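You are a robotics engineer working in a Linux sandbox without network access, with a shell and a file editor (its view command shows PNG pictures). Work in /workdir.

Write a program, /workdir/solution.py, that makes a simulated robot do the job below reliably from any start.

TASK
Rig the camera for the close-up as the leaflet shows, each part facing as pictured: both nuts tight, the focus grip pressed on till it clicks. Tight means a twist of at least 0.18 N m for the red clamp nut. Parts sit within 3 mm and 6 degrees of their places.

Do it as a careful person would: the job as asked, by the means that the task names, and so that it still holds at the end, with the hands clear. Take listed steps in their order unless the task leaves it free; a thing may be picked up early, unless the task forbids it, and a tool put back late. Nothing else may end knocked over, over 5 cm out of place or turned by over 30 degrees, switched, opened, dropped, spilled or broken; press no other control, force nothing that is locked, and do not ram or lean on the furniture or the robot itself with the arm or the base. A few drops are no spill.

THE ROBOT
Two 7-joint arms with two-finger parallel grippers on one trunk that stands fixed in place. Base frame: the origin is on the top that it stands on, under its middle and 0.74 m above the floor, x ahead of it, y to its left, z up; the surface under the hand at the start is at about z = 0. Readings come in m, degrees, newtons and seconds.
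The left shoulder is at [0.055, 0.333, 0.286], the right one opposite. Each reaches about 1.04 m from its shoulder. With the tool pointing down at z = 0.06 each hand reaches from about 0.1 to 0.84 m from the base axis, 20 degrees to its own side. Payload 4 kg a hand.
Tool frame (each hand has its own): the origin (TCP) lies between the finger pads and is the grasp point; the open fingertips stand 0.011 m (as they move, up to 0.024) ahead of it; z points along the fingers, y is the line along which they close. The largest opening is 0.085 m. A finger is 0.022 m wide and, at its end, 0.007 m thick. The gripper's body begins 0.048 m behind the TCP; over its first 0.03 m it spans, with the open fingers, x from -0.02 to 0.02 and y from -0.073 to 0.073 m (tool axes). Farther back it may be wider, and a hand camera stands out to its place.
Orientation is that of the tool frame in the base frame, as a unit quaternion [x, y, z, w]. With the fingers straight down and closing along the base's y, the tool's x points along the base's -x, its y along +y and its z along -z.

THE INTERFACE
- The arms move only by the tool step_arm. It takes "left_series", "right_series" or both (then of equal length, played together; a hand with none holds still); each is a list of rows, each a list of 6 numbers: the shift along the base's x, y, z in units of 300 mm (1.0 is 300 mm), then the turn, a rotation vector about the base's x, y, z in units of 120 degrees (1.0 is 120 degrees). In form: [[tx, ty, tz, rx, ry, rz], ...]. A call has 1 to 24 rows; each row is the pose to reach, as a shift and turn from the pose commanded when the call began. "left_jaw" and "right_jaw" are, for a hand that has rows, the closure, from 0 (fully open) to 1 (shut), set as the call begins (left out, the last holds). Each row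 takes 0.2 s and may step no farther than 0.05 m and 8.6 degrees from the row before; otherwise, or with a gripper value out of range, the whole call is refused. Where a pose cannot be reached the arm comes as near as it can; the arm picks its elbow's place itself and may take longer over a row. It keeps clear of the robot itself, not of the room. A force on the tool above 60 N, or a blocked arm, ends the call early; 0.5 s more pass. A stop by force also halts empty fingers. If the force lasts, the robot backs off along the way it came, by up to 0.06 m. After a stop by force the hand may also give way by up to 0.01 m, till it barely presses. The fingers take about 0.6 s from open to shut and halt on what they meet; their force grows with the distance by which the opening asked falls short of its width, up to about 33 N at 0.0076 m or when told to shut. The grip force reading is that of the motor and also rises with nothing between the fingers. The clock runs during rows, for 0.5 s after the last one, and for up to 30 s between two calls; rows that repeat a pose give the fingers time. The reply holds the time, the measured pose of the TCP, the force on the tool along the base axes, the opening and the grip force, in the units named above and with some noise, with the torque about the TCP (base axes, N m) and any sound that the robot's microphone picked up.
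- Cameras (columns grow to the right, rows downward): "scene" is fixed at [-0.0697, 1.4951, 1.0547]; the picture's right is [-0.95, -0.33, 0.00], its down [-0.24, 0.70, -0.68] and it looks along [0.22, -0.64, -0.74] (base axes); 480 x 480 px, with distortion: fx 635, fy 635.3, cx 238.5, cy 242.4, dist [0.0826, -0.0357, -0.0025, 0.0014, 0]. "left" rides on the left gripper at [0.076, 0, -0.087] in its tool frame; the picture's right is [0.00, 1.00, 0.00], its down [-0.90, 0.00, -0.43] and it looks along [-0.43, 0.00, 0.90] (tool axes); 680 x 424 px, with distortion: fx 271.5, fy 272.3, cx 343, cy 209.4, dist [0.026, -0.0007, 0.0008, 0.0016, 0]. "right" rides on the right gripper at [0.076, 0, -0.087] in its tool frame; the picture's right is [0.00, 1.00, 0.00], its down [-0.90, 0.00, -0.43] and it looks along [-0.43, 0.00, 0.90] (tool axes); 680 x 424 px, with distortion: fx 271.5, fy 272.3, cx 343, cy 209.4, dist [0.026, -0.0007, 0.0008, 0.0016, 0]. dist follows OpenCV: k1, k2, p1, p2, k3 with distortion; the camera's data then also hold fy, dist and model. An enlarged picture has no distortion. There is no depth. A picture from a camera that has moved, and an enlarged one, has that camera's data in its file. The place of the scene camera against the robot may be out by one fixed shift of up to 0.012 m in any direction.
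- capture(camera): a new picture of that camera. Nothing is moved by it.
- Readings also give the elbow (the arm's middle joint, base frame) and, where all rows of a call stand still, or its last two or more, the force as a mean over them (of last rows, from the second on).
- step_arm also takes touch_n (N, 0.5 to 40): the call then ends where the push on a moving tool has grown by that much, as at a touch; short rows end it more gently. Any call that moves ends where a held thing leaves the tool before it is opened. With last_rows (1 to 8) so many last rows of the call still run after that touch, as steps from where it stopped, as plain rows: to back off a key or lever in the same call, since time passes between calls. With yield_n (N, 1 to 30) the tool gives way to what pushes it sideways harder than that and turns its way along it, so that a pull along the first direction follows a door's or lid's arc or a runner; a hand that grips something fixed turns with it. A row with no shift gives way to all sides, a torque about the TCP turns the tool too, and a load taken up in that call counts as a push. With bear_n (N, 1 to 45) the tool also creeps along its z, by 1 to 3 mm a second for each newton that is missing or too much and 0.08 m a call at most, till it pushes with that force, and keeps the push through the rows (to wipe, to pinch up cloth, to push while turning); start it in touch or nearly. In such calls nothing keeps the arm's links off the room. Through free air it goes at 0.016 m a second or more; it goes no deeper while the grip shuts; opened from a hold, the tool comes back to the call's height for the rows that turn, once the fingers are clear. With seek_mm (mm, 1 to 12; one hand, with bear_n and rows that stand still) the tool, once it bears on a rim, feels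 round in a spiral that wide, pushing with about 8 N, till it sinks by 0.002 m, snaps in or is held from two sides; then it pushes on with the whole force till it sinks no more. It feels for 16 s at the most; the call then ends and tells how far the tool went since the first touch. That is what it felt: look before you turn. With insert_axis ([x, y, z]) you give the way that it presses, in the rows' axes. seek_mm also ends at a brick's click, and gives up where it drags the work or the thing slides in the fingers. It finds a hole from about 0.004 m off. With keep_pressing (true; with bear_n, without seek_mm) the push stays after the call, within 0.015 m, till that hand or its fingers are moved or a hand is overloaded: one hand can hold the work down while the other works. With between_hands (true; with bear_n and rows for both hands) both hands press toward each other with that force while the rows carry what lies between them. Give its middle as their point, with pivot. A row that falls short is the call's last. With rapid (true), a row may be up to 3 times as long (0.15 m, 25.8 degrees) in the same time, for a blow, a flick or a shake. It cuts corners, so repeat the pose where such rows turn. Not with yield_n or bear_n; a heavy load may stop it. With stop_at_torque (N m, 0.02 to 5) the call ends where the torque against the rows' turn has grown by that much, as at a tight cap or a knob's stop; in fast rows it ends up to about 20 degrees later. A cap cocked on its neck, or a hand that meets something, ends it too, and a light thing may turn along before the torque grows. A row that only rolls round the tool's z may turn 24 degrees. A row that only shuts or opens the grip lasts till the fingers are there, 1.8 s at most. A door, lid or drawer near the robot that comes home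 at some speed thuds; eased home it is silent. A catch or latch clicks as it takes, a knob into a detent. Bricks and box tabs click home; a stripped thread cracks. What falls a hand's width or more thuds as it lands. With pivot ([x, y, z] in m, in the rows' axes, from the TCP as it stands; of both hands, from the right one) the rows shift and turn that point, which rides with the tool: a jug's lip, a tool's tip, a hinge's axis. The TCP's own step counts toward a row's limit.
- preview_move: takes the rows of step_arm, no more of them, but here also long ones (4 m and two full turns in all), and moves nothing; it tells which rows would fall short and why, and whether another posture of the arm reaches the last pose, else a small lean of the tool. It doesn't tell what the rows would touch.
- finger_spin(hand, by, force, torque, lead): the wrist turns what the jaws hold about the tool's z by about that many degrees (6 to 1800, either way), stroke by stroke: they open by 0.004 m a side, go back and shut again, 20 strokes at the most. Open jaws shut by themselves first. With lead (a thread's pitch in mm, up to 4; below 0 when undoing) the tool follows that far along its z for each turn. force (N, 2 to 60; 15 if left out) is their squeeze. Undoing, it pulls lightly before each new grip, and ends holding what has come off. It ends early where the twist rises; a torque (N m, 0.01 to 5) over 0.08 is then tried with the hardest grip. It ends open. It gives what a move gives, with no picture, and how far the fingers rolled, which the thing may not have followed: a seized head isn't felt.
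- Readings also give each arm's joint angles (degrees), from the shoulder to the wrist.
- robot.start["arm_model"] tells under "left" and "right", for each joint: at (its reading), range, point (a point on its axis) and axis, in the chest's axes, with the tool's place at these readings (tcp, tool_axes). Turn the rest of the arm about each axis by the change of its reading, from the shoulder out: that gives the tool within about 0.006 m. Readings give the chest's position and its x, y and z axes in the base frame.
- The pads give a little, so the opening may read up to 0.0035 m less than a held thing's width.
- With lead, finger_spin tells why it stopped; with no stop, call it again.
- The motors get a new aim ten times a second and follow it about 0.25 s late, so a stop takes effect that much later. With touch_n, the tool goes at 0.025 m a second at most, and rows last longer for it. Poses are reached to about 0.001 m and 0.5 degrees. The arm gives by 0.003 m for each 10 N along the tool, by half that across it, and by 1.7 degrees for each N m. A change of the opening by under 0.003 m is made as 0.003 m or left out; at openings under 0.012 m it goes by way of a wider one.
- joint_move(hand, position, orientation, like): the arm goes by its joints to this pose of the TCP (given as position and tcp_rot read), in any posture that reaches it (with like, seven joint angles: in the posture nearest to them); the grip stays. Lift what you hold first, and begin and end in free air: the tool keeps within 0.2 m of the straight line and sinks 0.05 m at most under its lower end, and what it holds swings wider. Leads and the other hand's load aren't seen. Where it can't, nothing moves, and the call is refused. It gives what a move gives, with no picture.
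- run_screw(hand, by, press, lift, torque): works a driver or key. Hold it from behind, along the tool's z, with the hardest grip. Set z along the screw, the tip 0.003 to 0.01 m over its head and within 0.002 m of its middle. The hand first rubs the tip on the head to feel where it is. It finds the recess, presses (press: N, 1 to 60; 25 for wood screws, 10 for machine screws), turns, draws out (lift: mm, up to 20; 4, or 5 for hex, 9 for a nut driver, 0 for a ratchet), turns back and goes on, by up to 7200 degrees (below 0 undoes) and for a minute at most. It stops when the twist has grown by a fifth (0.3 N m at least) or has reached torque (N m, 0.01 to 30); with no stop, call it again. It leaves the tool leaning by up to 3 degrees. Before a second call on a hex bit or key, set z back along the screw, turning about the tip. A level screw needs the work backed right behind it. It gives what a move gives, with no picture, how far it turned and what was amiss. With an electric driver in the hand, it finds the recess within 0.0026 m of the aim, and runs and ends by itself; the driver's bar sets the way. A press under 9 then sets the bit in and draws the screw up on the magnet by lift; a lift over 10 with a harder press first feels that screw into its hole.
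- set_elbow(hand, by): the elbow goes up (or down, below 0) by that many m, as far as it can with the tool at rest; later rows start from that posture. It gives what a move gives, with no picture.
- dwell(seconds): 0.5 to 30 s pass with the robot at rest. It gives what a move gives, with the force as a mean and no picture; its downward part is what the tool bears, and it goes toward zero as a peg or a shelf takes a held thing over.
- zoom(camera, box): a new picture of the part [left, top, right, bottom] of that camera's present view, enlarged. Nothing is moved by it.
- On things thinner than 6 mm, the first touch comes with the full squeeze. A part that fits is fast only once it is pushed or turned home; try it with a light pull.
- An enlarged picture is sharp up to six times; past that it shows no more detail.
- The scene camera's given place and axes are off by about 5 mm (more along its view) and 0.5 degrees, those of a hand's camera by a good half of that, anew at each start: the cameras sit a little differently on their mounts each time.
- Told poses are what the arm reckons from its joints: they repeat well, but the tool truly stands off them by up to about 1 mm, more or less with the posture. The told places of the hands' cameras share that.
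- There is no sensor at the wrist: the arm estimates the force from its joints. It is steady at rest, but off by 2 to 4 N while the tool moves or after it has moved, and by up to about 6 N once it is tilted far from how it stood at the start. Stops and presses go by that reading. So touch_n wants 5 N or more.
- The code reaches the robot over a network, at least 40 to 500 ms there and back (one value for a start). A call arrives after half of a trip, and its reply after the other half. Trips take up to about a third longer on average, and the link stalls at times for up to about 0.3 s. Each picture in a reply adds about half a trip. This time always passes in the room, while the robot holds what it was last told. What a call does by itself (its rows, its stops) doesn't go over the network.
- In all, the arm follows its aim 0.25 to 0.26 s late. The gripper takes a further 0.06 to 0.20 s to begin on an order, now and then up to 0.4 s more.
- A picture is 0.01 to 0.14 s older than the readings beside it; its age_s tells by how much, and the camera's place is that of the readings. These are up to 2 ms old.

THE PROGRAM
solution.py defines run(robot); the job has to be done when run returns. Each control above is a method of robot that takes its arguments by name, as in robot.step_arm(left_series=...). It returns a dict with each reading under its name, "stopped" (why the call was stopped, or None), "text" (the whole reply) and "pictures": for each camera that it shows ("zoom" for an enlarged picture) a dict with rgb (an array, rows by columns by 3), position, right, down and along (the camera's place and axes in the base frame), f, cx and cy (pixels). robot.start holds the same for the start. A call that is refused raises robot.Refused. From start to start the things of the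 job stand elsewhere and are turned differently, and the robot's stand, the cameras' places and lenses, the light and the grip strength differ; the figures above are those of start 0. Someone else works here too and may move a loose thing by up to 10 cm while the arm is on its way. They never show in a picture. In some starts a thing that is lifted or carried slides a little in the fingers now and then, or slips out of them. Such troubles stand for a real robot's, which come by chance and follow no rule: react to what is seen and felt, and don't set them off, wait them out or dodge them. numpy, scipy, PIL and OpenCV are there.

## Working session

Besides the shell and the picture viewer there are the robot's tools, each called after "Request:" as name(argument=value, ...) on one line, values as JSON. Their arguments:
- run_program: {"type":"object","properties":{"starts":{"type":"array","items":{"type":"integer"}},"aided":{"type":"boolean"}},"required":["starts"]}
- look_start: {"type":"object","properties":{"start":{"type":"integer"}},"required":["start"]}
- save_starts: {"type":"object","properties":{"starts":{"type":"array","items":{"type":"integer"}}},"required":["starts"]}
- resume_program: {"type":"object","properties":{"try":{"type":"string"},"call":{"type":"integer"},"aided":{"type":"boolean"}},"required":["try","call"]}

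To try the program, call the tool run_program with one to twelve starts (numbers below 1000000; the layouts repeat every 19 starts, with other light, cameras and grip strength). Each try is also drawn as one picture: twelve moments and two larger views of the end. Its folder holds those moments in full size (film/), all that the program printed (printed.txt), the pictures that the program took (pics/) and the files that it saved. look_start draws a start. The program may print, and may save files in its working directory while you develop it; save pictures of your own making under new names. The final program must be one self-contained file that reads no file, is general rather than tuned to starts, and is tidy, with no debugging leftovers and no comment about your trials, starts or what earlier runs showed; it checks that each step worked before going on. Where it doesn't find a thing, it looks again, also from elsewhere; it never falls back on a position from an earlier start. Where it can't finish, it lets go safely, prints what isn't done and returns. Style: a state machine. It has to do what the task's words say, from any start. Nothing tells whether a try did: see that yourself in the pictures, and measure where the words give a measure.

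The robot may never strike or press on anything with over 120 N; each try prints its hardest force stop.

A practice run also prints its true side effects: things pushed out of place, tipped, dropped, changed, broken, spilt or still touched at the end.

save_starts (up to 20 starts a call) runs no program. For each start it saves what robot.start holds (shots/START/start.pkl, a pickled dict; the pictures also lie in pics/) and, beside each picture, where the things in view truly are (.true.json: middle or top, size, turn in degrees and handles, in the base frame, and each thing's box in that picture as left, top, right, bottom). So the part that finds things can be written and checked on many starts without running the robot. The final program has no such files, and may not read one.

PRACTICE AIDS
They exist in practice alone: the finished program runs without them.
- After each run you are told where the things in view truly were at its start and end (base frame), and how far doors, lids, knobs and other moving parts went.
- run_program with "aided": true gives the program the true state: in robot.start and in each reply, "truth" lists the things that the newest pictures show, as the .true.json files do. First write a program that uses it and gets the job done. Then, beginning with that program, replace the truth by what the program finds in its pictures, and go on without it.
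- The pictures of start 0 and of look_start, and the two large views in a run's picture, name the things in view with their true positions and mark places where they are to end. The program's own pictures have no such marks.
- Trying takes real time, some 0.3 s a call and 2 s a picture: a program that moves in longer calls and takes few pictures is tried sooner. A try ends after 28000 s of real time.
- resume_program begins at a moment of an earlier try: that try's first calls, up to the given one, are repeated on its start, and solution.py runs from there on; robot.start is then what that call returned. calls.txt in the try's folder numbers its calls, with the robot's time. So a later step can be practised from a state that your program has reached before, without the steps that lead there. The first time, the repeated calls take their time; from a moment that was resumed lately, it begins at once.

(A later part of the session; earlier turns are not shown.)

```bash
cd /workdir; sed -n 420,524p w/src/80_job.py; cat w/src/60_planner.py
```

```text
        if verdict.edges < 0.48 or verdict.score < 0.26:
            self.fastenings[self.step] = 0
            self.lose(part.centre, True)
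            raise Setback(f'the {part.kind} is not on its seat')
        if self.is_home(frame) or fastenings > 1:
            return self.accept(frame)
        if fastenings:
            return self.fasten()
        part.put(frame, part.host)
        raise Setback(f'the {part.kind} sits askew')

    def fasten(self):
        return self.tighten if self.part.kind == 'nut' else self.press

    def accept(self, frame):
        """Counts the step as done once its part is fast; gives the next state."""
        part = self.part
        if part.kind in FASTENED and not self.fastenings[self.step]:
            return self.fasten()
        part.put(self.toward_goal(frame) if part.kind in HOSTS else self.goal(), part.host)
        self.fitted[self.step] = part
        self.review_due |= self.is_rigged()
        return self.choose

    def is_rigged(self):
        return len(self.fitted) == len(LEAFLET)

    def review(self):
        """Looks over the rig after a fall and at the end, and opens the step of a part that has left its seat."""
        self.reviews[self.is_rigged()] += 1
        self.review_due = False
        sled = self.bench.sled
        self.use(self.arms[0])
        views = self.circle(sled.centre, self.bench.top_of(sled) + 0.08, (-100, 0, 100))
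        if not self.measure_sled(views, 4 * MM):
            self.find_sled()
        for step, part in reversed(self.fitted.items()):
            if part.kind not in FASTENED + ('rod', 'clamp') and len(self.bench.family(part)) == 1:
                self.step, self.part = step, part
                verdict, frame = self.appraise(part, self.goal(), views)
                if verdict.extent > 0.6 and (verdict.edges < 0.45 or not self.is_home(frame)):
                    del self.fitted[step]
                    self.review_due = True
                    return self.examine
        return self.choose

    # Setbacks and the end

    def recover(self):
        """Gets the hand clear after a setback, and takes up the work again."""
        arm = self.arm
        arm.forget_aim()
        if not self.bench.stands:
            return self.survey
        if self.held is not None and self.is_gripped():
            self.lift(self.mouth() + 0.02)
            self.use(arm)
            if self.setbacks[self.step] % 2 == 0:
                self.rule_out(self.origins[self.part])
            if self.setbacks[self.step] % 2 == 0 or not self.move.host:
                self.move = self.way_back()
            return self.carry
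        if self.held is not None and self.move.host and apart(arm.tool, self.seat_tool(0))[0] < self.mouth() + 0.012:
            self.part.put(self.goal(), self.move.host)
            self.held, self.review_due = None, True
            self.line(raised(arm.aim, BACK_OFF), 0.015)
            return self.examine
        if self.held is not None:
            back = (self.origins[self.part] - arm.tool)[:3, 3] * [1, 1, 0]
            self.lose(arm.tool[:3, 3] + unit(back) * min(np.linalg.norm(back), 0.08), True)
        self.back_off()
        return self.choose

    def back_off(self):
        """Opens the fingers a little and draws the hand back from whatever it is near."""
        arm = self.arm
        if not self.planner.is_free(arm, arm.tool, arm.width, self.obstacles(), 0.014):
            arm.set_width(min(arm.width + 0.012, FULL_OPENING))
            self.line(raised(arm.aim, 0.06, -arm.tool[:3, 2]), 0.015)

    def set_down(self):
        """Leaves the held part where it was taken from or, failing that, on what lies under it."""
        arm = self.arm
        with suppress(Setback):
            self.travel(raised(self.origins[self.part], 0.03) @ inverse(self.held))
        arm.play(between(arm.aim, raised(arm.aim, -arm.aim[2, 3]), 0.004), touch_n=TOUCH)
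        self.part.put(arm.tool @ self.held)
        self.held = None

    def finish(self):
        """Leaves the hands empty and clear, and tells what is not done."""
        undone = [LEAFLET[step][0] for step in range(len(LEAFLET)) if step not in self.fitted]
        print('not fitted: ' + ', '.join(undone) if undone else 'the camera is rigged')
        with suppress(Setback):
            self.arm.forget_aim()
            if self.held is not None and self.is_gripped():
                self.set_down()
            self.held = None
            self.back_off()
            self.park()
        return None


def run(robot):
    Job(robot).run()


# ---------------------------------------------------------------- planning

PITCHES = (0, 12, -12, 24, -24, 36, -36, 48, -48, 60)
LEANS = ((0, 0), (0, 15), (0, -15), (18, 0), (-18, 0), (0, 30), (0, -30), (33, 0), (-33, 0))
CARRY_HEIGHT, BACK_OFF = 0.085, 0.08
STAGING = 3.0
PAD_POINTS = np.array(list(product(range(-10, 11, 5), [0], range(-13, 0, 3)))) * MM
# Openings to try: the margin on each side of the part (mm), the room that the hand needs (mm), and the cost.
PICK_MARGINS = ((9, 1.6, 0.0), (6, 1.6, 0.25), (4, 1.6, 0.5), (2.5, 1.0, 3.0))
RELEASE_MARGINS = ((4, 1.0, 0.0), (2.5, 1.0, 0.25))


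@dataclass(frozen=True, eq=False)
class Grasp:
    """The tool's pose in a part's frame, and the part's width between the pads."""
    tool: np.ndarray
    width: float
    cost: float
    for_fitting: bool


@dataclass
class Access:
    """How the open hand gets to a grasp or away from it: its opening and the direction that leads away."""
    opening: float
    way: np.ndarray
    straight: float
    cost: float


@dataclass
class Move:
    """One pick and place; the seat is in the host's frame, or on the table if there is no host."""
    arm: Arm
    part: Thing
    grasp: Grasp
    entry: Access
    host: Thing
    seat: np.ndarray
    exit: Access
    cost: float

    @property
    def goal(self):
        return self.host.frame @ self.seat if self.host else self.seat


def holding(hold, yaw, pitch):
    """The tool's pose for a hold from above; a leaning hand keeps its fingertips at the hold's height."""
    tip, tool = fingertip(hold.width * MM), tool_pose((0, 0, 0), hold.across + yaw, (0, pitch))
    lowest = apply(tool, [(x, 0, tip) for x in both(0.011)])[:, 2].min()
    contact = apply(tool, (-pitch / 48 * 6 * MM, 0, tip - 7 * MM))
    return shift(np.array([*hold.spot, hold.height]) * MM - (*contact[:2], lowest)) @ tool


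@lru_cache(maxsize=None)
def skin_of(shape, spacing=0.012):
    return shape.skin(spacing)


def is_in_the_way(shape, tool, width):
    """Whether some of the part keeps the fingers from closing to about this width."""
    return gripper_shape(round(width / MM) + 3).distance(apply(inverse(tool), skin_of(shape, 0.004))).min() < 0


@lru_cache(maxsize=None)
def upright_grasps(kind):
    traits = KINDS[kind]
    grasps = [Grasp(holding(hold, yaw, pitch), hold.width * MM, hold.cost, abs(pitch) <= traits.pitch)
              for hold, yaw, pitch in product(traits.holds, range(0, 360, 180 if traits.period else 30), PITCHES)]
    return [grasp for grasp in grasps if not is_in_the_way(SHAPES[kind], grasp.tool, grasp.width)]


@lru_cache(maxsize=None)
def edge_grasps(kind):
    """Grasps by the faces of a card that stands on a long edge; some are shallow enough for one in its rack."""
    (thickness, width, length), grasps = (SHAPES[kind].high - SHAPES[kind].low) / MM, []
    holds = [Hold(90, thickness, height, (0, along), cost) for along in (0, *both(length / 2 - 1))
             for height, cost in ((width - 15, 0.5), (width - 6.3, 1.5))]
    for hold, spin, yaw, pitch in product(holds, (ON_LEFT, ON_RIGHT), (0, 180), (*PITCHES, -60)):
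        tool = inverse(lying(kind, spin)) @ holding(hold, yaw, pitch)
        if pad_contact(SHAPES[kind], tool, thickness * MM) >= 2:
            grasps.append(Grasp(tool, thickness * MM, hold.cost, tilt_of(tool) > 135))
    return grasps


def pad_contact(shape, tool, width):
    """How many of its points the worse pad has on the part."""
    pads = [apply(tool, PAD_POINTS + (0, y, fingertip(width))) for y in both(width / 2)]
    return min((shape.distance(pad) < 1.2 * MM).sum() for pad in pads)


@lru_cache(maxsize=None)
def rolling_grasps(kind, aside=0.0):
    """Grasps from all round a part, with fingertips that stay off the table on whichever face it lies."""
    traits, shape, grasps = KINDS[kind], SHAPES[kind], []
    for clasp in traits.clasps:
        width = clasp.width * MM
        tip, closing = fingertip(width), (pose(yaw=90), np.eye(4), turn((1, 0, 0), 90))[clasp.axis]
        for yaw, pitch in product((0,) if traits.period or clasp.axis == 2 else range(0, 180, 30), range(-165, 181, 15)):
            tool = pose(*np.array(clasp.middle) * MM, yaw) @ closing @ tool_pose((0, 0, 0), 0, (0, pitch))
            tool = tool @ pose(aside, 0, 7 * MM - tip)
            while is_in_the_way(shape, tool, width):
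                tool = tool @ pose(z=-2 * MM)
            corners, way = apply(tool, [(x, 0, tip) for x in both(0.011)]), tool[:3, 2]
            tool[:3, 3] += (way < -0.1) * np.maximum(shape.low + 1.6 * MM - corners.min(0), 0)
            tool[:3, 3] -= (way > 0.1) * np.maximum(corners.max(0) - shape.high + 1.6 * MM, 0)
            if pad_contact(shape, tool, width) >= (1 if kind in CARDS else 7):
                fits = kind in CARDS and clasp is traits.clasps[0] and abs(pitch) <= 45 and not aside
                grasps += [Grasp(tool @ pose(yaw=flip), width, 2.5 if aside else 0.5, fits) for flip in (0, 180)]
    return grasps


def lean_cost(tool):
    """What it costs to lean the hand so; infinite where it cannot lean that far."""
    lean = 180 - tilt_of(tool)
    return (lean / 26) ** 2 if lean < 62 and abs(tool[2, 1]) < 0.45 else math.inf


class Planner:
    """Finds grasps, viewpoints and ways that the arms can take without touching anything."""

    def __init__(self, bench, arms):
        self.bench, self.arms = bench, arms
        self.rests = {arm: arm.tool for arm in arms}
        self.failed, self.awkward = [], set()

    def grasps(self, kind):
        """The usual grasps, more for a kind that has fallen, and off-centre ones for a kind that is hard to get at."""
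        grasps = upright_grasps(kind)
        if kind in self.bench.fallen | self.awkward:
            grasps = grasps + rolling_grasps(kind) + (edge_grasps(kind) if kind in CARDS else [])
        if kind in self.awkward:
            grasps = grasps + rolling_grasps(kind, -0.011) + rolling_grasps(kind, 0.011)
        return grasps

    def reaches(self, arm, tool):
        """Whether the arm can take the pose, clear of the resting arm and of what is tall."""
        links = arm.links(tool)
        if links is None:
            return False
        other = next(other for other in self.arms if other is not arm)
        resting = other.links(self.rests[other])
        if resting is not None and np.linalg.norm(links[:, None] - resting, axis=2).min() < 0.16:
            return False
        return nearest_gap(links[6:-5], self.bench.robot[:1] + self.bench.stands, 0.07) >= 0.07

    def gap(self, tool, width, solids, limit, spacing=3.5 * MM):
        """The hand's room among the solids, up to a limit; the robot's own body counts as wider."""
        pads, rest = (apply(tool, points) for points in hand_skin(round(width / MM), spacing))
        if pads[:, 2].min() < 0.8 * MM or rest[:, 2].min() < 6 * MM:
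            return -1.0
        return min(nearest_gap(pads, solids, limit), nearest_gap(rest, solids, limit + 3 * MM) - 2 * MM,
                   nearest_gap(rest, self.bench.robot, limit + 11 * MM) - 10 * MM)

    def access(self, arm, shape, frame, grasp, solids, margins, straight):
        """The best way to take a part at this pose, or to leave it there; it moves straight up for a stretch."""
        tool, load = frame @ grasp.tool, (shape, inverse(grasp.tool))

        def clear(poses, width, obstacles, need=MM):
            return all(self.reaches(arm, at) and self.gap(at, width, obstacles, need) >= need for at in poses)

        top = raised(tool, straight)
        if lean_cost(tool) == math.inf or not clear((tool, raised(tool, straight / 2), top), grasp.width, solids):
            return None
        ways = [way for way in (-tool[:3, 2], UP)[:2 if lean_cost(tool) > 0.02 else 1]
                if all(self.is_free(arm, raised(top, distance, way), grasp.width, solids, MM, load)
                       for distance in (0.02, 0.045, BACK_OFF))]
        joints = arm.posture(tool)[0]
        strain = lean_cost(tool) / 2 + max(abs(joints[6]) - 150, 0) / 20 + max(30 - joints[5], 0) / 10
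        for margin, need, cost in margins:
            opening = min(max(grasp.width + 2 * margin * MM, 0.0125), FULL_OPENING)
            for way in ways:
                poses = [raised(tool, distance, way) for distance in (0, 0.01, 0.025, 0.05, BACK_OFF)]
                if clear(poses, opening, solids + [(shape, frame)], need * MM):
                    tightness = 2 - self.gap(tool, opening, solids, 2 * need * MM) / (need * MM)
                    pads = apply(tool, hand_skin(round(opening / MM), 0.01)[0])
                    cluttered = self.bench.clutter.query(pads)[0].min() < 7 * MM
                    return Access(opening, way, straight, cost + strain + 0.8 * tightness + 2 * cluttered)
        return None

    def entry(self, arm, part, frame, grasp):
        """The access to a part at this pose; a grasp that has failed there is left out, and its like cost more."""
        tries = [(by, tried) for by, tried, at in self.failed if apart(at, frame)[0] < 0.02]
        if (arm, grasp) in tries:
            return None
        straight = KINDS[part.kind].guide * MM + 5 * MM if part.host else 0.022 if part.kind in CARDS else 0.012
        access = self.access(arm, part.shape, frame, grasp, self.bench.solids(part), PICK_MARGINS, straight)
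        return access and replace(access, cost=access.cost + sum(tried.width == grasp.width for _, tried in tries))

    def fittings(self, part, host, seat, keep=None):
        """The ways to put a part on its seat, cheapest first, each as a move without an entry."""
        traits, solids, moves = KINDS[part.kind], self.bench.solids(part), []
        for arm in self.arms:
            for grasp in self.grasps(part.kind):
                if not grasp.for_fitting or keep and (arm, grasp) != keep:
                    continue
                for yaw in range(0, 360, traits.period or 30):
                    goal = raised(host.frame @ seat @ pose(yaw=yaw), traits.drop * MM)
                    access = self.access(arm, part.shape, goal, grasp, solids, RELEASE_MARGINS, (traits.guide + 15) * MM)
                    if access:
                        flipped = part.kind in CARDS and apart(part.frame, goal)[1] > 120
                        cost = grasp.cost + access.cost + 1.5 * flipped + 0.8 * (arm.side == 'right')
                        cost += abs(arm.posture(goal @ grasp.tool)[0][6]) / 90 * (part.kind == 'nut')
                        moves.append(Move(arm, part, grasp, None, host, seat @ pose(yaw=yaw), access, cost))
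        return sorted(moves, key=lambda move: move.cost)

    def cheapest(self, fittings, frame, limit=math.inf):
        """The cheapest of the fittings that can start with the part at this pose."""
        best, entries = None, {}
        for move in fittings:
            if move.cost >= limit:
                break
            if (move.arm, move.grasp) not in entries:
                entries[move.arm, move.grasp] = self.entry(move.arm, move.part, frame, move.grasp)
            entry = entries[move.arm, move.grasp]
            if entry and move.cost + entry.cost < limit:
                whole = replace(move, entry=entry, cost=move.cost + entry.cost)
                if self.can_carry(whole, frame):
                    best, limit = whole, whole.cost
        return best

    def staging(self, part, spin, cost_from, limit=math.inf):
        """A move that lays the part on bare table, turned by `spin`; cost_from(pose, limit) prices going on from there."""
        shape, solids, picks = part.shape, self.bench.solids(part), []
        resting = max(twins(part.kind, lying(part.kind, spin)), key=lambda twin: twin[2, :3] @ part.frame[2, :3])
        for arm, grasp in product(self.arms, self.grasps(part.kind)):
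            entry = lean_cost(resting @ grasp.tool) < math.inf and self.entry(arm, part, part.frame, grasp)
            if entry:
                picks.append((STAGING + grasp.cost / 2 + entry.cost + 0.4 * (arm.side == 'right'), arm, grasp, entry))
        picks = sorted(picks, key=lambda pick: pick[0] + lean_cost(resting @ pick[2].tool) / 2)[:6]
        floor = min((pick[0] + lean_cost(resting @ pick[2].tool) / 2 for pick in picks), default=math.inf)
        best, (spots, taken) = None, self.bench.free_spots(part)
        for spot, yaw in product(spots, range(0, 360, 45)):
            seat = pose(*spot, 0, yaw) @ resting
            if floor < limit and taken.query(apply(seat, skin_of(shape))[:, :2])[0].min() > 0.016:
                later = cost_from(seat, limit - floor)
                for cost, arm, grasp, entry in picks:
                    access = cost + later < limit and self.access(arm, shape, seat, grasp, solids, PICK_MARGINS, 0.012)
                    if access and cost + later + access.cost < limit:
                        move = Move(arm, part, grasp, entry, None, seat, access, cost + later + access.cost)
                        if self.can_carry(move, part.frame):
                            best, limit = move, move.cost - 0.3
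        return best

    def plan(self, part, host, seat):
        """The next move that brings the part toward its seat, or None."""
        def cost_from(frame, limit):
            move = self.cheapest(fittings, frame, limit)
            return move.cost if move else math.inf

        def cost_of_rolling(frame, _):
            rolls = [grasp for grasp in rolling_grasps(part.kind) if lean_cost(grasp.tool) < math.inf]
            entries = (self.entry(arm, part, frame, grasp) for arm, grasp in product(self.arms, rolls))
            return min((entry.cost for entry in entries if entry), default=math.inf)

        kind, fittings = part.kind, self.fittings(part, host, seat)
        direct = self.cheapest(fittings, part.frame)
        fallen = kind in self.bench.fallen and tilt_of(part.frame) > 30
        if not fittings or kind in CARDS and (direct or not fallen) or direct and direct.cost < fittings[0].cost + STAGING:
            return direct
        for spin in KINDS[kind].falls if kind in CARDS else (STANDING,):
            direct = self.staging(part, spin, cost_from, direct.cost if direct else math.inf) or direct
        if direct or not fallen:
            return direct
        moves = [(move.cost + 4 * (spin not in SIDES), move) for spin in KINDS[kind].falls
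                 for move in [self.staging(part, spin, cost_of_rolling)] if move]
        return min(moves, key=lambda pair: pair[0])[1] if moves else None

    def clearing(self, part, host, seat):
        """A move that takes a loose neighbour out of the way to the part or to its seat, or None."""
        places = np.array([part.centre, (host.frame @ seat)[:3, 3]])

        def nearness(point):
            return np.linalg.norm(places - point, axis=1).min()

        def cost_from(frame, _):
            return 0.0 if nearness(frame[:3, 3]) > 0.17 else math.inf

        loose = [thing for thing in self.bench.things
                 if thing is not part and not thing.host and KINDS[thing.kind].holds and thing.kind not in CARDS]
        for other in sorted(loose, key=lambda thing: nearness(thing.centre))[:4]:
            self.bench.things.remove(other)
            helps = self.plan(part, host, seat)
            self.bench.things.append(other)
            move = helps and self.staging(other, STANDING, cost_from)
            if move:
                return move
        return None

    def tipping_paths(self, part):
        """Places and shifts for the fingertips that tip a flat part off its edge, toward its underside first."""
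        across = unit(np.cross(part.frame[:3, 1], UP))
        height = self.bench.top_of(part) - 5 * MM
        return [((*(apply(part.frame, (*np.array(hold.spot) * MM, 0.007)) - way * 0.026)[:2], height), way * 0.03)
                for way in sorted((across, -across), key=lambda way: way @ part.frame[:3, 2])
                for hold in KINDS[part.kind].holds]

    def drawing_paths(self, part, skip):
        """Places and shifts for the fingertips that bear on a part and draw it into the open, but for the best few."""
        def tightness(length):
            end = skin[:, :2] + length[:2]
            return 0.3 * min(np.linalg.norm(spot - end.mean(0)) for spot in spots) - taken.query(end)[0].mean()

        skin, solids = apply(part.frame, skin_of(part.shape, 0.004)), self.bench.solids(part)
        (spots, taken), snug = self.bench.free_spots(part), nearest_gap(skin, solids, 0.0) - 2 * MM
        lengths = [pose(yaw=yaw)[:3, 0] * distance for yaw in range(0, 360, 30) for distance in (0.015, 0.04)]
        lengths = sorted((length for length in lengths
                          if all(nearest_gap(skin + length * share, solids, 0.0) > snug for share in (0.3, 0.6, 1))),
                         key=tightness)
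        places = []
        for offset in ((0, 0), (0.01, 0), (-0.01, 0), (0, 0.01), (0, -0.01)):
            under = np.linalg.norm(skin[:, :2] - part.centre[:2] - offset, axis=1) < 0.009
            places += [(*(part.centre[:2] + offset), skin[under, 2].max() - 2 * MM)] if under.any() else []
        return [(place, length) for length in lengths[skip:] + lengths[:skip] for place in places]

    def stroke(self, part, skip):
        """The arm, the first pose and the shift of a free stroke with the shut fingertips over a part, or None."""
        on_edge = part.kind in ('clamp', 'bar') and tilt_of(part.frame) > 60
        solids, paths = self.bench.solids(part), self.tipping_paths(part) if on_edge else self.drawing_paths(part, skip)
        for (place, length), lean, roll, arm in product(paths, LEANS[:5], (0, 45, -45, 90, -90, 135, -135), self.arms):
            start = tool_pose(place, arm.polar(shift(place))[1] + 180 + roll, lean) @ pose(z=-fingertip(0))
            start = raised(start, place[2] - apply(start, hand_skin(0, 0.01)[0])[:, 2].min())
            poses = [shift(step) @ start for step in (length, length / 2, 0 * UP, 0.02 * UP, 0.04 * UP)]
            if all(self.is_free(arm, at, 0.0, solids, MM) for at in poses):
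                return arm, start, length
        return None

    def is_free(self, arm, tool, width, solids, room, load=None):
        """Whether the hand, with its (shape, pose in the tool's frame) load, has this much room."""
        if not self.reaches(arm, tool) or self.gap(tool, width, solids, room, 0.01) < room:
            return False
        return not load or nearest_gap(apply(tool @ load[1], skin_of(load[0])), solids, room) >= room

    def can_carry(self, move, frame):
        """Whether there is a free way for a move's part from this pose to its goal."""
        grasp, part = move.grasp, move.part
        start = raised(raised(frame @ grasp.tool, move.entry.straight), BACK_OFF / 2, move.entry.way)
        goal = raised(move.goal @ grasp.tool, move.exit.straight + 0.01)
        return bool(self.route(move.arm, start, goal, grasp.width, self.bench.solids(part), (part.shape, inverse(grasp.tool))))

    def route(self, arm, start, goal, width, solids, load=None):
        """Poses that lead up, round the shoulder and down to the goal, or None."""
        def free(poses, room):
            return all(self.is_free(arm, at, width, solids, room, load) for at in poses)

        def tops(end, height, shifts):
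            """The poses that can be reached in a straight line from an end, higher and farther in or out."""
            hanging = end[2, 3] - apply(end @ load[1], load[0].corners)[:, 2].min() if load else 0.025
            radius, bearing, z, yaw, *lean = arm.polar(end)
            options = (arm.at_polar(radius + out, bearing, max(z, height + hanging), yaw, *(lean if abs(out) < 0.1 else ()))
                       for out in shifts)
            return [top for top in options if free(between(end, top, 0.025), MM)]

        if apart(start, goal)[0] < 0.06 and apart(start, goal)[1] < 30 and free(between(start, goal, 0.01), 2 * MM):
            return between(start, goal, 0.03)
        for shifts in ((0,), (0, -0.06, 0.06, -0.15, 0.15)):
            for height in CARRY_HEIGHT + np.array([0, 0.03, 0.06, 0.09, 0.13, 0.17, 0.22]):
                for ends in product(tops(start, height, shifts), tops(goal, height, shifts)):
                    for bulge in (0, 0.07, -0.07, 0.14, -0.14):
                        fine = arm.swing(*ends, bulge, 0.5)
                        if all(arm.posture(at) for at in fine) and free(fine[1:-2], 0.012) and free(fine[:1] + fine[-2:], 3 * MM):
                            poses = between(start, ends[0], 0.04) + arm.swing(*ends, bulge) + between(ends[1], goal, 0.04)
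                            return [at for at, last in zip(poses, [start] + poses) if not np.allclose(at, last)] or [goal]
        return None

    def vantage(self, arm, target, distance, yaw, solids, load=None):
        """A free pose from which the camera sees the target, as near as can be to the wish."""
        wishes = [(farther / 0.04 + abs(aside) / 25 + math.hypot(*tilt) / 14, farther, aside, tilt)
                  for farther in (0, 0.04, 0.09) for aside in range(-40, 41, 20)
                  for tilt in LEANS]
        for _, farther, aside, tilt in sorted(wishes, key=lambda wish: wish[0]):
            tool = tool_pose(target, yaw + aside, tilt) @ pose(z=-distance - farther)
            if self.is_free(arm, tool, FULL_OPENING, solids, 0.014, load):
                return tool
        return None
```

```bash
cd /workdir; cat w/src/70_pilot.py
```

```text
# ---------------------------------------------------------------- moving and measuring

SURVEY_HEIGHT = 0.36
FIRST_STOPS = ((0.3, 60, 0), (0.55, 35, 12), (0.3, 10, 0), (0.55, -2, 12), (0.3, -35, 0))
MORE_STOPS = ((0.56, -35, 15), (0.68, -55, 25), (0.45, -68, 0), (0.53, 70, 12), (0.3, 100, 0))
TOUCH = 7.0

# How freely a fit may move a thing that is expected to be so.
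ASSEMBLED = slack(1.5, 1.5, 0.5, 0.15, 0.15, 0.6)
MEASURED = slack(0.3, 0.3, 0.1, 0.2, 0.2, 0.4)
SEATED = slack(0.8, 0.8, 3, 1.5, 1.5, 1.5)
TIPPING = slack(0.3, 0.3, 2, 3, 3, 0.4)
GRIPPED = slack(2, 0.5, 0.4, 0.3, 0.7, 0.5)
CARRIED = slack(0.3, 0.3, 0.8, 0.3, 1.2, 0.4)

# How a part may slide between the pads: down and aside (mm), round (degrees), the fit's freedom, and the doubt of it.
SLIDES = ([(down, 0, 0, slack(0.3, 0.3, 2, 0.3, 1, 0.4), 1.07) for down in (2.5, 5, 7.5, 10, 13, -3)]
          + [(0, aside, 0, slack(3, 0.3, 1, 0.3, 1, 0.4), 1.14) for aside in (-6, -3, 3, 6)]
          + [(down, 0, angle, slack(0.3, 0.3, 2, 0.3, 5, 0.4), 1.14) for down in (0, 4) for angle in (-12, -7, -3, 3, 7, 12)])


class Pilot:
    """Moves one arm at a time while the other rests, and measures things with its camera."""

    def __init__(self, robot):
        self.link = Link(robot)
        self.arms = [Arm(self.link, side) for side in ('left', 'right')]
        self.bench = Bench([arm.shoulder for arm in self.arms])
        self.planner = Planner(self.bench, self.arms)
        self.part, self.held = None, None

    def load(self):
        """The held part's shape and its pose in the tool's frame, or None."""
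        return None if self.held is None else (self.part.shape, self.held)

    def obstacles(self, *without):
        return self.bench.solids(*without, *([] if self.held is None else [self.part]))

    def follow(self, poses, width=None, **options):
        stopped = self.arm.play(poses, width, **options)
        if stopped:
            raise Setback(f'the {self.arm.side} arm stopped: {stopped}')

    def line(self, goal, pace=0.03, width=None, **options):
        """A straight move; pace is the length of a row."""
        self.follow(between(self.arm.aim, goal, pace), width, **options)

    def way_to(self, goal, opening=FULL_OPENING):
        """Poses that lead to the goal, if need be by the arm's rest pose; None if there is no free way."""
        def route(start, end):
            width = opening if self.held is None else self.arm.width
            return self.planner.route(self.arm, start, end, width, self.obstacles(), self.load())

        direct, rest = route(self.arm.aim, goal), self.planner.rests[self.arm]
        legs = [direct] if direct else [route(self.arm.aim, rest), route(rest, goal)]
        return sum(legs, []) if all(legs) else None

    def reach(self, goal, opening=FULL_OPENING):
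        """Goes to the goal with the held part, or else at this opening; tells whether there was a free way."""
        poses = goal is not None and self.way_to(goal, opening)
        if poses:
            self.follow(poses, opening if self.held is None else None)
            self.arm.raise_elbow()
        return bool(poses)

    def travel(self, goal, opening=FULL_OPENING):
        if not self.reach(goal, opening):
            raise Setback('there is no free way')

    def rest_pose(self, arm):
        """Folded and high: the left arm turned aside, the right one no farther than the kit needs."""
        if arm.side == 'left':
            return arm.at_polar(0.3, 100, SURVEY_HEIGHT, 280)
        aside = self.bench.sled.frame[1, 3] - 0.62 - arm.shoulder[1]
        bearing = math.degrees(math.asin(np.clip(aside / 0.27, -0.87, 0.77)))
        return arm.at_polar(0.27, bearing, SURVEY_HEIGHT, bearing + 180)

    def park(self):
        self.travel(self.planner.rests[self.arm])

    def use(self, arm):
        if arm is not self.arm:
            self.park()
            self.arm = arm
        if arm.is_twisted():
            with suppress(Setback):
                self.park()
            if arm.tool[2, 3] < SURVEY_HEIGHT - 0.02:
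                self.line(raised(arm.aim, SURVEY_HEIGHT - arm.tool[2, 3]))
            arm.untwist(self.planner.rests[arm])

    def use_eye(self, place):
        """Takes the left arm, whose camera is the better known, if it can look down on the place."""
        left = self.arms[0]
        self.use(left if left.posture(tool_pose(place + UP * 0.15, 180)) else self.arm)

    def fold(self):
        """Raises both hands and draws the right one in, before anything is known of the table."""
        for self.arm in self.arms[::-1]:
            place = self.arm.polar(self.arm.tool)
            place[2] = SURVEY_HEIGHT
            self.line(self.arm.at_polar(*place), 0.04, FULL_OPENING)
            if self.arm.side == 'right':
                self.line(self.arm.at_polar(0.27, *place[1:]), 0.04)
            self.planner.rests[self.arm] = self.arm.tool

    def make_room(self):
        """Turns the right arm out of the kit's part of the table."""
        left, right = self.arms
        self.arm = right
        self.follow(right.swing(right.tool, self.rest_pose(right)))
        right.raise_elbow()
        self.arm = left
        self.planner.rests = {arm: self.rest_pose(arm) for arm in self.arms}

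    def look(self, points=None, margin=0.012):
        view = self.arm.look(points, margin)
        view.blockers += self.bench.robot
        return view

    def look_at(self, thing, margin=0.012):
        return self.look(apply(thing.frame, thing.shape.corners), margin)

    def near_pads(self, frame):
        """The part's corners at this pose, as far as they lie near the pads."""
        return np.clip(apply(frame, self.part.shape.corners), *(self.arm.tool[:3, 3] + side for side in both(0.09)))

    def hide_load(self, view):
        """Counts the held part among what blocks the view."""
        if self.held is not None:
            view.blockers.append((self.part.shape, view.tool @ self.held))
        return view

    def look_across(self, thing, tool, margin):
        """A picture of the thing with the hand turned a quarter from this pose, as a list of one or none."""
        roll = (self.arm.posture(tool) or [np.zeros(7)])[0][6] * self.arm.sign
        side = self.planner.vantage(self.arm, thing.centre, 0.11, yaw_and_lean(tool)[0] + math.copysign(90, roll),
                                    self.obstacles())
        return [self.look_at(thing, margin)] if self.reach(side) else []

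    def tour(self, stops, turned=0):
        """Whole pictures from high stops (radius, bearing, lean) of the left arm that lie over the kit."""
        self.use(self.arms[0])
        views = []
        for radius, bearing, lean in stops:
            tool = self.arm.at_polar(radius, bearing, SURVEY_HEIGHT + 0.01, bearing + 180 + turned, 0, lean)
            over_kit = all(-0.4 < tool[1, 3] - sled.frame[1, 3] < 0.5 for sled in self.bench.all_of('sled'))
            if over_kit and self.planner.reaches(self.arm, tool) and self.reach(tool):
                views.append(self.look())
        return views

    def circle(self, target, distance, turns, points=None, margin=0.012):
        """Pictures of a place with the hand turned by each of the angles from its middle roll."""
        bearing, views = self.arm.polar(shift(target))[1], []
        for angle in turns:
            tool = self.planner.vantage(self.arm, target, distance, bearing + 180 + angle, self.obstacles(), self.load())
            if self.reach(tool):
                views.append(self.hide_load(self.look(points, margin)))
        return views

    def calibrate_on(self, thing, earlier=()):
        """Finds how the camera sits on the hand, from pictures all round a thing."""
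        height = self.bench.top_of(thing) - thing.centre[2]
        points = thing.centre + np.clip(apply(thing.frame, thing.shape.corners) - thing.centre, -0.08, 0.08)
        views = self.circle(thing.centre, height + 0.06, (-135, -45, 45, 135), points)
        views += self.circle(thing.centre, height + 0.17, (90, -90), points)
        if len(views) >= 3:
            frame, self.arm.correction = calibrate(
                self.bench.pieces(thing), thing.frame, views + list(earlier), self.arm.correction, 8 * MM,
                self.obstacles(*self.bench.family(thing)))
            thing.put(frame, thing.host)
            self.arm.calibrated = thing is self.bench.sled

    def refit(self, thing, views, reach, freedom, *without):
        """Fits a thing with all that is mounted on it; gives its pose and the share of its edges that were found."""
        members = [member for member in self.bench.family(thing) if member not in without]
        pieces = [(member.shape, inverse(thing.frame) @ member.frame) for member in members]
        others = self.obstacles(*members)
        frame = fit(pieces, thing.frame, views, reach, freedom, others)
        found = edges_of(pieces, frame, views, MM, others)
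        return frame, np.concatenate([edges.matched for edges in found]).mean() if found else 0.0

    def measure_sled(self, views, reach, *without):
        """Follows the sled where it has shifted a little; tells whether it was made out."""
        sled = self.bench.sled
        frame, share = self.refit(sled, views, reach, ASSEMBLED, *without)
        note('sled', share, difference(sled.frame, frame) * 1e3)
        if share > 0.4:
            sled.put(frame)
        return share > 0.4

    def find_sled(self):
        """Looks for the sled round the place where it last stood."""
        sled = self.bench.sled
        before, middle = sled.frame, sled.frame[:2, 3]
        views = self.circle(sled.centre, self.bench.top_of(sled) + 0.15, (-80, 0, 80))
        guesses = Sweep(views, middle - 0.14, middle + 0.14, 0.17).search(sled.shape, np.eye(4), 360, 3)
        matches = []
        for guess in [before] + [frame for _, frame in guesses]:
            sled.put(guess)
            matches.append(self.refit(sled, views, 8 * MM, ON_TABLE))
        frame, share = max(matches, key=lambda match: match[1])
        note('find sled', share, difference(before, frame) * 1e3)
        sled.put(frame if share > 0.35 else before)
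        if share <= 0.35:
            raise Setback('the sled is not in sight')

    def fit_load(self, view, held, reach, freedom):
        """Fits the held part, which turns about the pads; its pose is given and returned in the tool's frame."""
        pads = pose(z=fingertip(self.arm.width) - 8 * MM)
        pieces = [(self.part.shape, inverse(pads) @ held)]
        frame = fit(pieces, view.tool @ pads, [view], reach, freedom, self.obstacles(self.part), view.tool[:3, :3])
        return inverse(view.tool) @ frame @ inverse(pads) @ held

    def judge_load(self, view, held):
        return judge(self.part.shape, view.tool @ held, [view], self.obstacles(self.part))

    def rate_load(self, view, held):
        """How well a picture bears out a pose in the hand, with weight on the edges that a slide would move."""
        edges = find_edges(view, self.part.shape, view.tool @ held, MM, self.obstacles(self.part))
        if edges is None:
            return 0.0
        telling, verdict = np.abs(edges.normals @ view.tool[:3, 1]) < 0.7, self.judge_load(view, held)
        return (verdict.edges + edges.matched[telling].sum() / (telling.sum() + 1)) * (0.3 + 0.7 * verdict.colours)

    def track_load(self, view):
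        """The held part's pose in the tool's frame, where it may have slid; of a rod no end is in view."""
        best = self.fit_load(view, self.held, 1.5 * MM, CARRIED)
        rating, pads = self.rate_load(view, best), UP * (fingertip(self.arm.width) - 8 * MM)
        for down, aside, angle, freedom, doubt in SLIDES if self.part.kind != 'rod' else ():
            slide = shift((-view.tool[2, :3] * [down, 0, down] + [aside, 0, 0]) * MM)
            held = self.fit_load(view, swivelled(slide @ self.held, pads, (0, 1, 0), angle), 2.5 * MM, freedom)
            rival = self.rate_load(view, held) / doubt
            if rival > rating:
                best, rating = held, rival
        note('load', self.judge_load(view, best), rating, (best[:3, 3] - self.held[:3, 3]) * 1e3, np.degrees(difference(self.held, best)[3:]))
        return best

    def is_tipped(self, bar, view):
        """Whether the bar has been pushed askew on its seat."""
        before, level = bar.frame, self.refit(bar, [view], 1.5 * MM, MEASURED)[1]
        fits = []
        for angle in (0, -4, 4, -8, 8):
            bar.put(before @ turn((1, 0, 0), angle), bar.host)
            fits.append(self.refit(bar, [view], 2.5 * MM, TIPPING))
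        bar.put(before, bar.host)
        frame, share = max(fits, key=lambda pair: pair[1])
        note('bar', level, share, apart(before, frame))
        return apart(before, frame)[1] > 2.2 and share > level + 0.1

    def appraise(self, part, goal, views):
        """The verdict on a part that was left at its goal, and its pose: on its seat, or perched on the guides."""
        shape, others, guide = part.shape, self.obstacles(part), KINDS[part.kind].guide * MM
        starts = [raised(goal, guide * share) for share in (0.25, 0.5, 1)]
        for axis, sign in product((1,) if part.kind in ('rod', 'lens') else (0, 1), (-1, 1)):
            angle = min(math.degrees(guide / 1.5 / (shape.high - shape.low)[1 - axis]), 12)
            starts.append(raised(goal, min(guide / 3, 8 * MM)) @ turn(np.eye(3)[axis], sign * angle))
        frames = [fit(alone(shape), goal, views, 3 * MM, SEATED, others)]
        frames += [fit(alone(shape), start, views, 5 * MM, ASKEW, others) for start in starts]
        seated, *rivals = [(judge(shape, frame, views, others), frame) for frame in frames]
        rival = max(rivals, key=lambda match: match[0].score)
        note('appraise', seated[0], (inverse(goal) @ seated[1])[:3, 3] * 1e3, rival[0], (inverse(goal) @ rival[1])[:3, 3] * 1e3, apart(goal, rival[1])[1])
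        return rival if rival[0].edges > seated[0].edges + 0.1 and rival[0].score > seated[0].score else seated
```

```bash
cd /workdir; cat w/dbg.py; cat /tmp/cfg.py; grep -h " bar \|^bar" runs/02[5-7]_start*/printed.txt | head -70; sed -n 1,40p w/fake.py
```

```text
# ---- development harness (not part of the final program)
import os, pickle, time, re, traceback, resource, builtins
np.set_printoptions(precision=1, suppress=True, linewidth=200)
JOB = None
START = int(re.findall(r'start(\d+)', os.getcwd())[-1])
COUNT = dict(calls=0, looks=0)
def brief(t): return ' | '.join(l for l in t.split('\n') if not re.match(r'(left_|right_|chest|time_s)', l) and 'joints allow' not in l)
def note(*a):
    def f(v):
        if isinstance(v, Verdict): return f'[e{v.edges:.2f} c{v.colours:.2f} x{v.extent:.1f} s{v.score:.2f}]'
        if isinstance(v, (float, np.floating)): return f'{v:.3f}' if abs(v) > .1 else f'{v:.4f}'
        if isinstance(v, tuple): return '(' + ' '.join(f(x) for x in v) + ')'
        if isinstance(v, str): return brief(v)
        return re.sub(r'\s+', ' ', str(v))
    with open('notes.txt', 'a') as o: builtins.print(f"  c{COUNT['calls']} v{COUNT['looks']}", *map(f, a), file=o)
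def print(*a, **k):
    note('!!', *a)
    if 'TEST DROP' not in a[0] and (not GO_ON or a[0].startswith(('GIVING', 'not fitted', 'the camera is'))): builtins.print(f"c{COUNT['calls']} s{JOB.step}", *[str(x)[:110] for x in a], flush=True)
_call = Link.call
def call(self, name, **k):
    r = _call(self, name, **k); COUNT['calls'] += 1
    with open('log.txt', 'a') as f:
        sd = JOB.arm.side
        f.write(f"{COUNT['calls']} t={self.reply['time_s']} {STATE[0]} {name} { {a: (len(b) if 'series' in a else round(b, 2) if isinstance(b, float) else b) for a, b in k.items()} } p={self.reply[sd+'_position']} F={self.reply[sd+'_wrist_force']} w={self.reply[sd+'_grip_width']} q={self.reply[sd+'_joint angles']} {brief(r['text']) if name != 'zoom' else ''}\n")
    if 'heard' in r['text']: note('HEARD', STATE[0], r['text'])
    return r
Link.call = call
_look = Pilot.look
def look(self, *a, **k):
    v = _look(self, *a, **k); COUNT['looks'] += 1
    os.makedirs('my', exist_ok=True); n = f"my/{COUNT['looks']:03d}"
    cv2.imwrite(n + '.png', v.rgb[..., ::-1])
    th = self.bench.things
    pickle.dump((v.frame, v.f, v.centre, [v.tool], dict(grey=v.grey, width=self.arm.width, side=self.arm.side, corr=self.arm.correction, held=self.held,
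        part=th.index(self.part) if self.part in th else None, things=[(t.kind, t.frame, th.index(t.host) if t.host in th else None) for t in th],
        stands=[f for _, f in self.bench.stands], fallen=set(self.bench.fallen), state=STATE[0], step=self.step, truth=self.link.reply.get('truth'))), open(n + '.pkl', 'wb'))
    return v
Pilot.look = look
STATE = ['']
def traced(name):
    f = getattr(Job, name)
    def g(self):
        STATE[0] = name
        if name == 'inspect':
            m = self.move
            note(f"== t={self.link.reply['time_s']:.0f} step {self.step} {m.part.kind} {m.arm.side} l{180-tilt_of(m.part.frame@m.grasp.tool):.0f}/{180-tilt_of(m.goal@m.grasp.tool):.0f} tilt {tilt_of(m.part.frame):.0f}/{tilt_of(m.goal):.0f} w{m.grasp.width*1e3:.0f} open {m.entry.opening*1e3:.0f}/{m.exit.opening*1e3:.0f} cost {m.cost:.1f} {'' if m.host else 'STAGE'}")
        return f(self)
    g.__name__ = name
    setattr(Job, name, g)
_carry = Job.carry
def carry(self):
    where = DROPS.get(START, {}).get(self.step)
    if where is not None and self.move.host:
        del DROPS[START][self.step]
        goal = self.seat_tool(max(self.mouth() + 0.02, self.bench.top_of(self.bench.sled, self.part) + 0.015 - self.move.goal[2, 3] - self.part.shape.low[2]))
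        poses = self.planner.route(self.arm, self.arm.aim, goal, self.arm.width, self.obstacles(), self.load())
        n = min(where, len(poses))
        self.follow(poses[:n])
        self.arm.play(poses[n:n + 1] or [self.arm.aim], min(self.arm.width + 0.008, FULL_OPENING))
        self.arm.set_width(0)
        raise Setback('TEST DROP of the ' + self.part.kind)
    return _carry(self)
Job.carry = carry
_finish = Job.finish
def finish(self):
    if GO_ON and self.step is not None and LEAFLET[self.step][0] not in HOSTS and self.held is None:
        print('GIVING UP'); self.fitted[self.step] = Thing('nut', np.eye(4)); self.lost_at = None
        if not self.candidates() and self.bench.missing(LEAFLET[self.step][0]): self.bench.things.append(Thing(LEAFLET[self.step][0], pose(5, 5))); self.fitted[self.step] = self.bench.things[-1]
        return self.recover
    return _finish(self)
Job.finish = finish
for n in ('survey', 'choose', 'search', 'look_round', 'inspect', 'grasp', 'carry', 'align', 'insert', 'settle', 'retry', 'tighten', 'press', 'release', 'verify', 'examine', 'recover', 'review', 'drag', 'scrutinize', 'finish'):
    if hasattr(Job, n): traced(n)
_cal = Pilot.calibrate_on
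def cal(self, thing, *a):
    _cal(self, thing, *a); note('calibrated', self.arm.side, thing.kind, difference(np.eye(4), self.arm.correction) * 1e3, thing.frame[:3, 3] * 1e3, yaw_of(thing.frame))
Pilot.calibrate_on = cal
def run(robot):
    global JOB
    JOB = Job(robot)
    for s in range(len(LEAFLET)):
        if START in STEPS and s not in STEPS[START]: JOB.fitted[s] = Thing('nut', np.eye(4))
    t = time.process_time()
    try: JOB.run()
    except Exception: note(traceback.format_exc()); builtins.print(traceback.format_exc()[-500:])
    builtins.print('END', JOB.link.reply['time_s'], COUNT, 'cpu', round(time.process_time() - t), 'MB', resource.getrusage(resource.RUSAGE_SELF).ru_maxrss // 1024)
STEPS, DROPS, GO_ON = {}, {}, False
GO_ON=True
_r=np.random.default_rng(START)
if START%4==0:
    STEPS={START:list(range(9))}; _w=np.array([.6,.6,1,1,1,1,1.2,1,1]+[0]*10)
else:
    STEPS={START:list(range(7,19))}; _w=np.array([0]*7+[.5,.7,2.5,1,.7,1.6,1.6,1,1,1,1,2.5])
DROPS={START:{int(s):int(_r.choice([0,0,0,1,2,4,6])) for s in _r.choice(19,5,replace=False,p=_w/_w.sum())}}
exec(open('/workdir/w/t_plan.py').read().split("for s in map(int")[0])
exec(open('/workdir/w/show.py').read().split("if __name__")[0].split('\n',1)[1])
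LOG=[]
def note(*a): LOG.append(a)
def fv(v): return f'e{v.edges:.2f} c{v.colours:.2f} x{v.extent:.1f} s{v.score:.2f}'
def job(run,n):
    """A Job as it stood at view n of a run."""
    v=view(run,n); s=int(run.split('start')[1])%19
    j=Job(Rob(s)); b0=bench(s); b=j.bench
    b.cells,b.bare,b.clutter=b0.cells,b0.bare,b0.clutter
    T=[Thing(k,f) for k,f,h in v.d['things']]
    for _ in range(4):
        for t,(k,f,h) in zip(T,v.d['things']):
            if h is not None: t.put(f,T[h])
    b.things=T; b.stands=[(SHAPES['leaflet stand'],f) for f in v.d['stands']]; b.fallen=set(v.d.get('fallen',()))
    j.part=T[v.d['part']] if v.d['part'] is not None else None; j.held=v.d['held']; j.step=v.d['step']
    j.planner.rests={a:j.rest_pose(a) for a in j.arms}
    for a in j.arms: setpose(a,j.planner.rests[a])
    j.arm=j.arms[v.d['side']=='right']; setpose(j.arm,v.tool); j.link.reply[j.arm.side+'_grip_width']=v.d['width']; j.v=v
    return j
def views(run,*ns):
    out=[view(run,n) for n in ns]
    for v in out: v.blockers+=Bench([(.06,.33),(.06,-.33)]).robot
    return out
```

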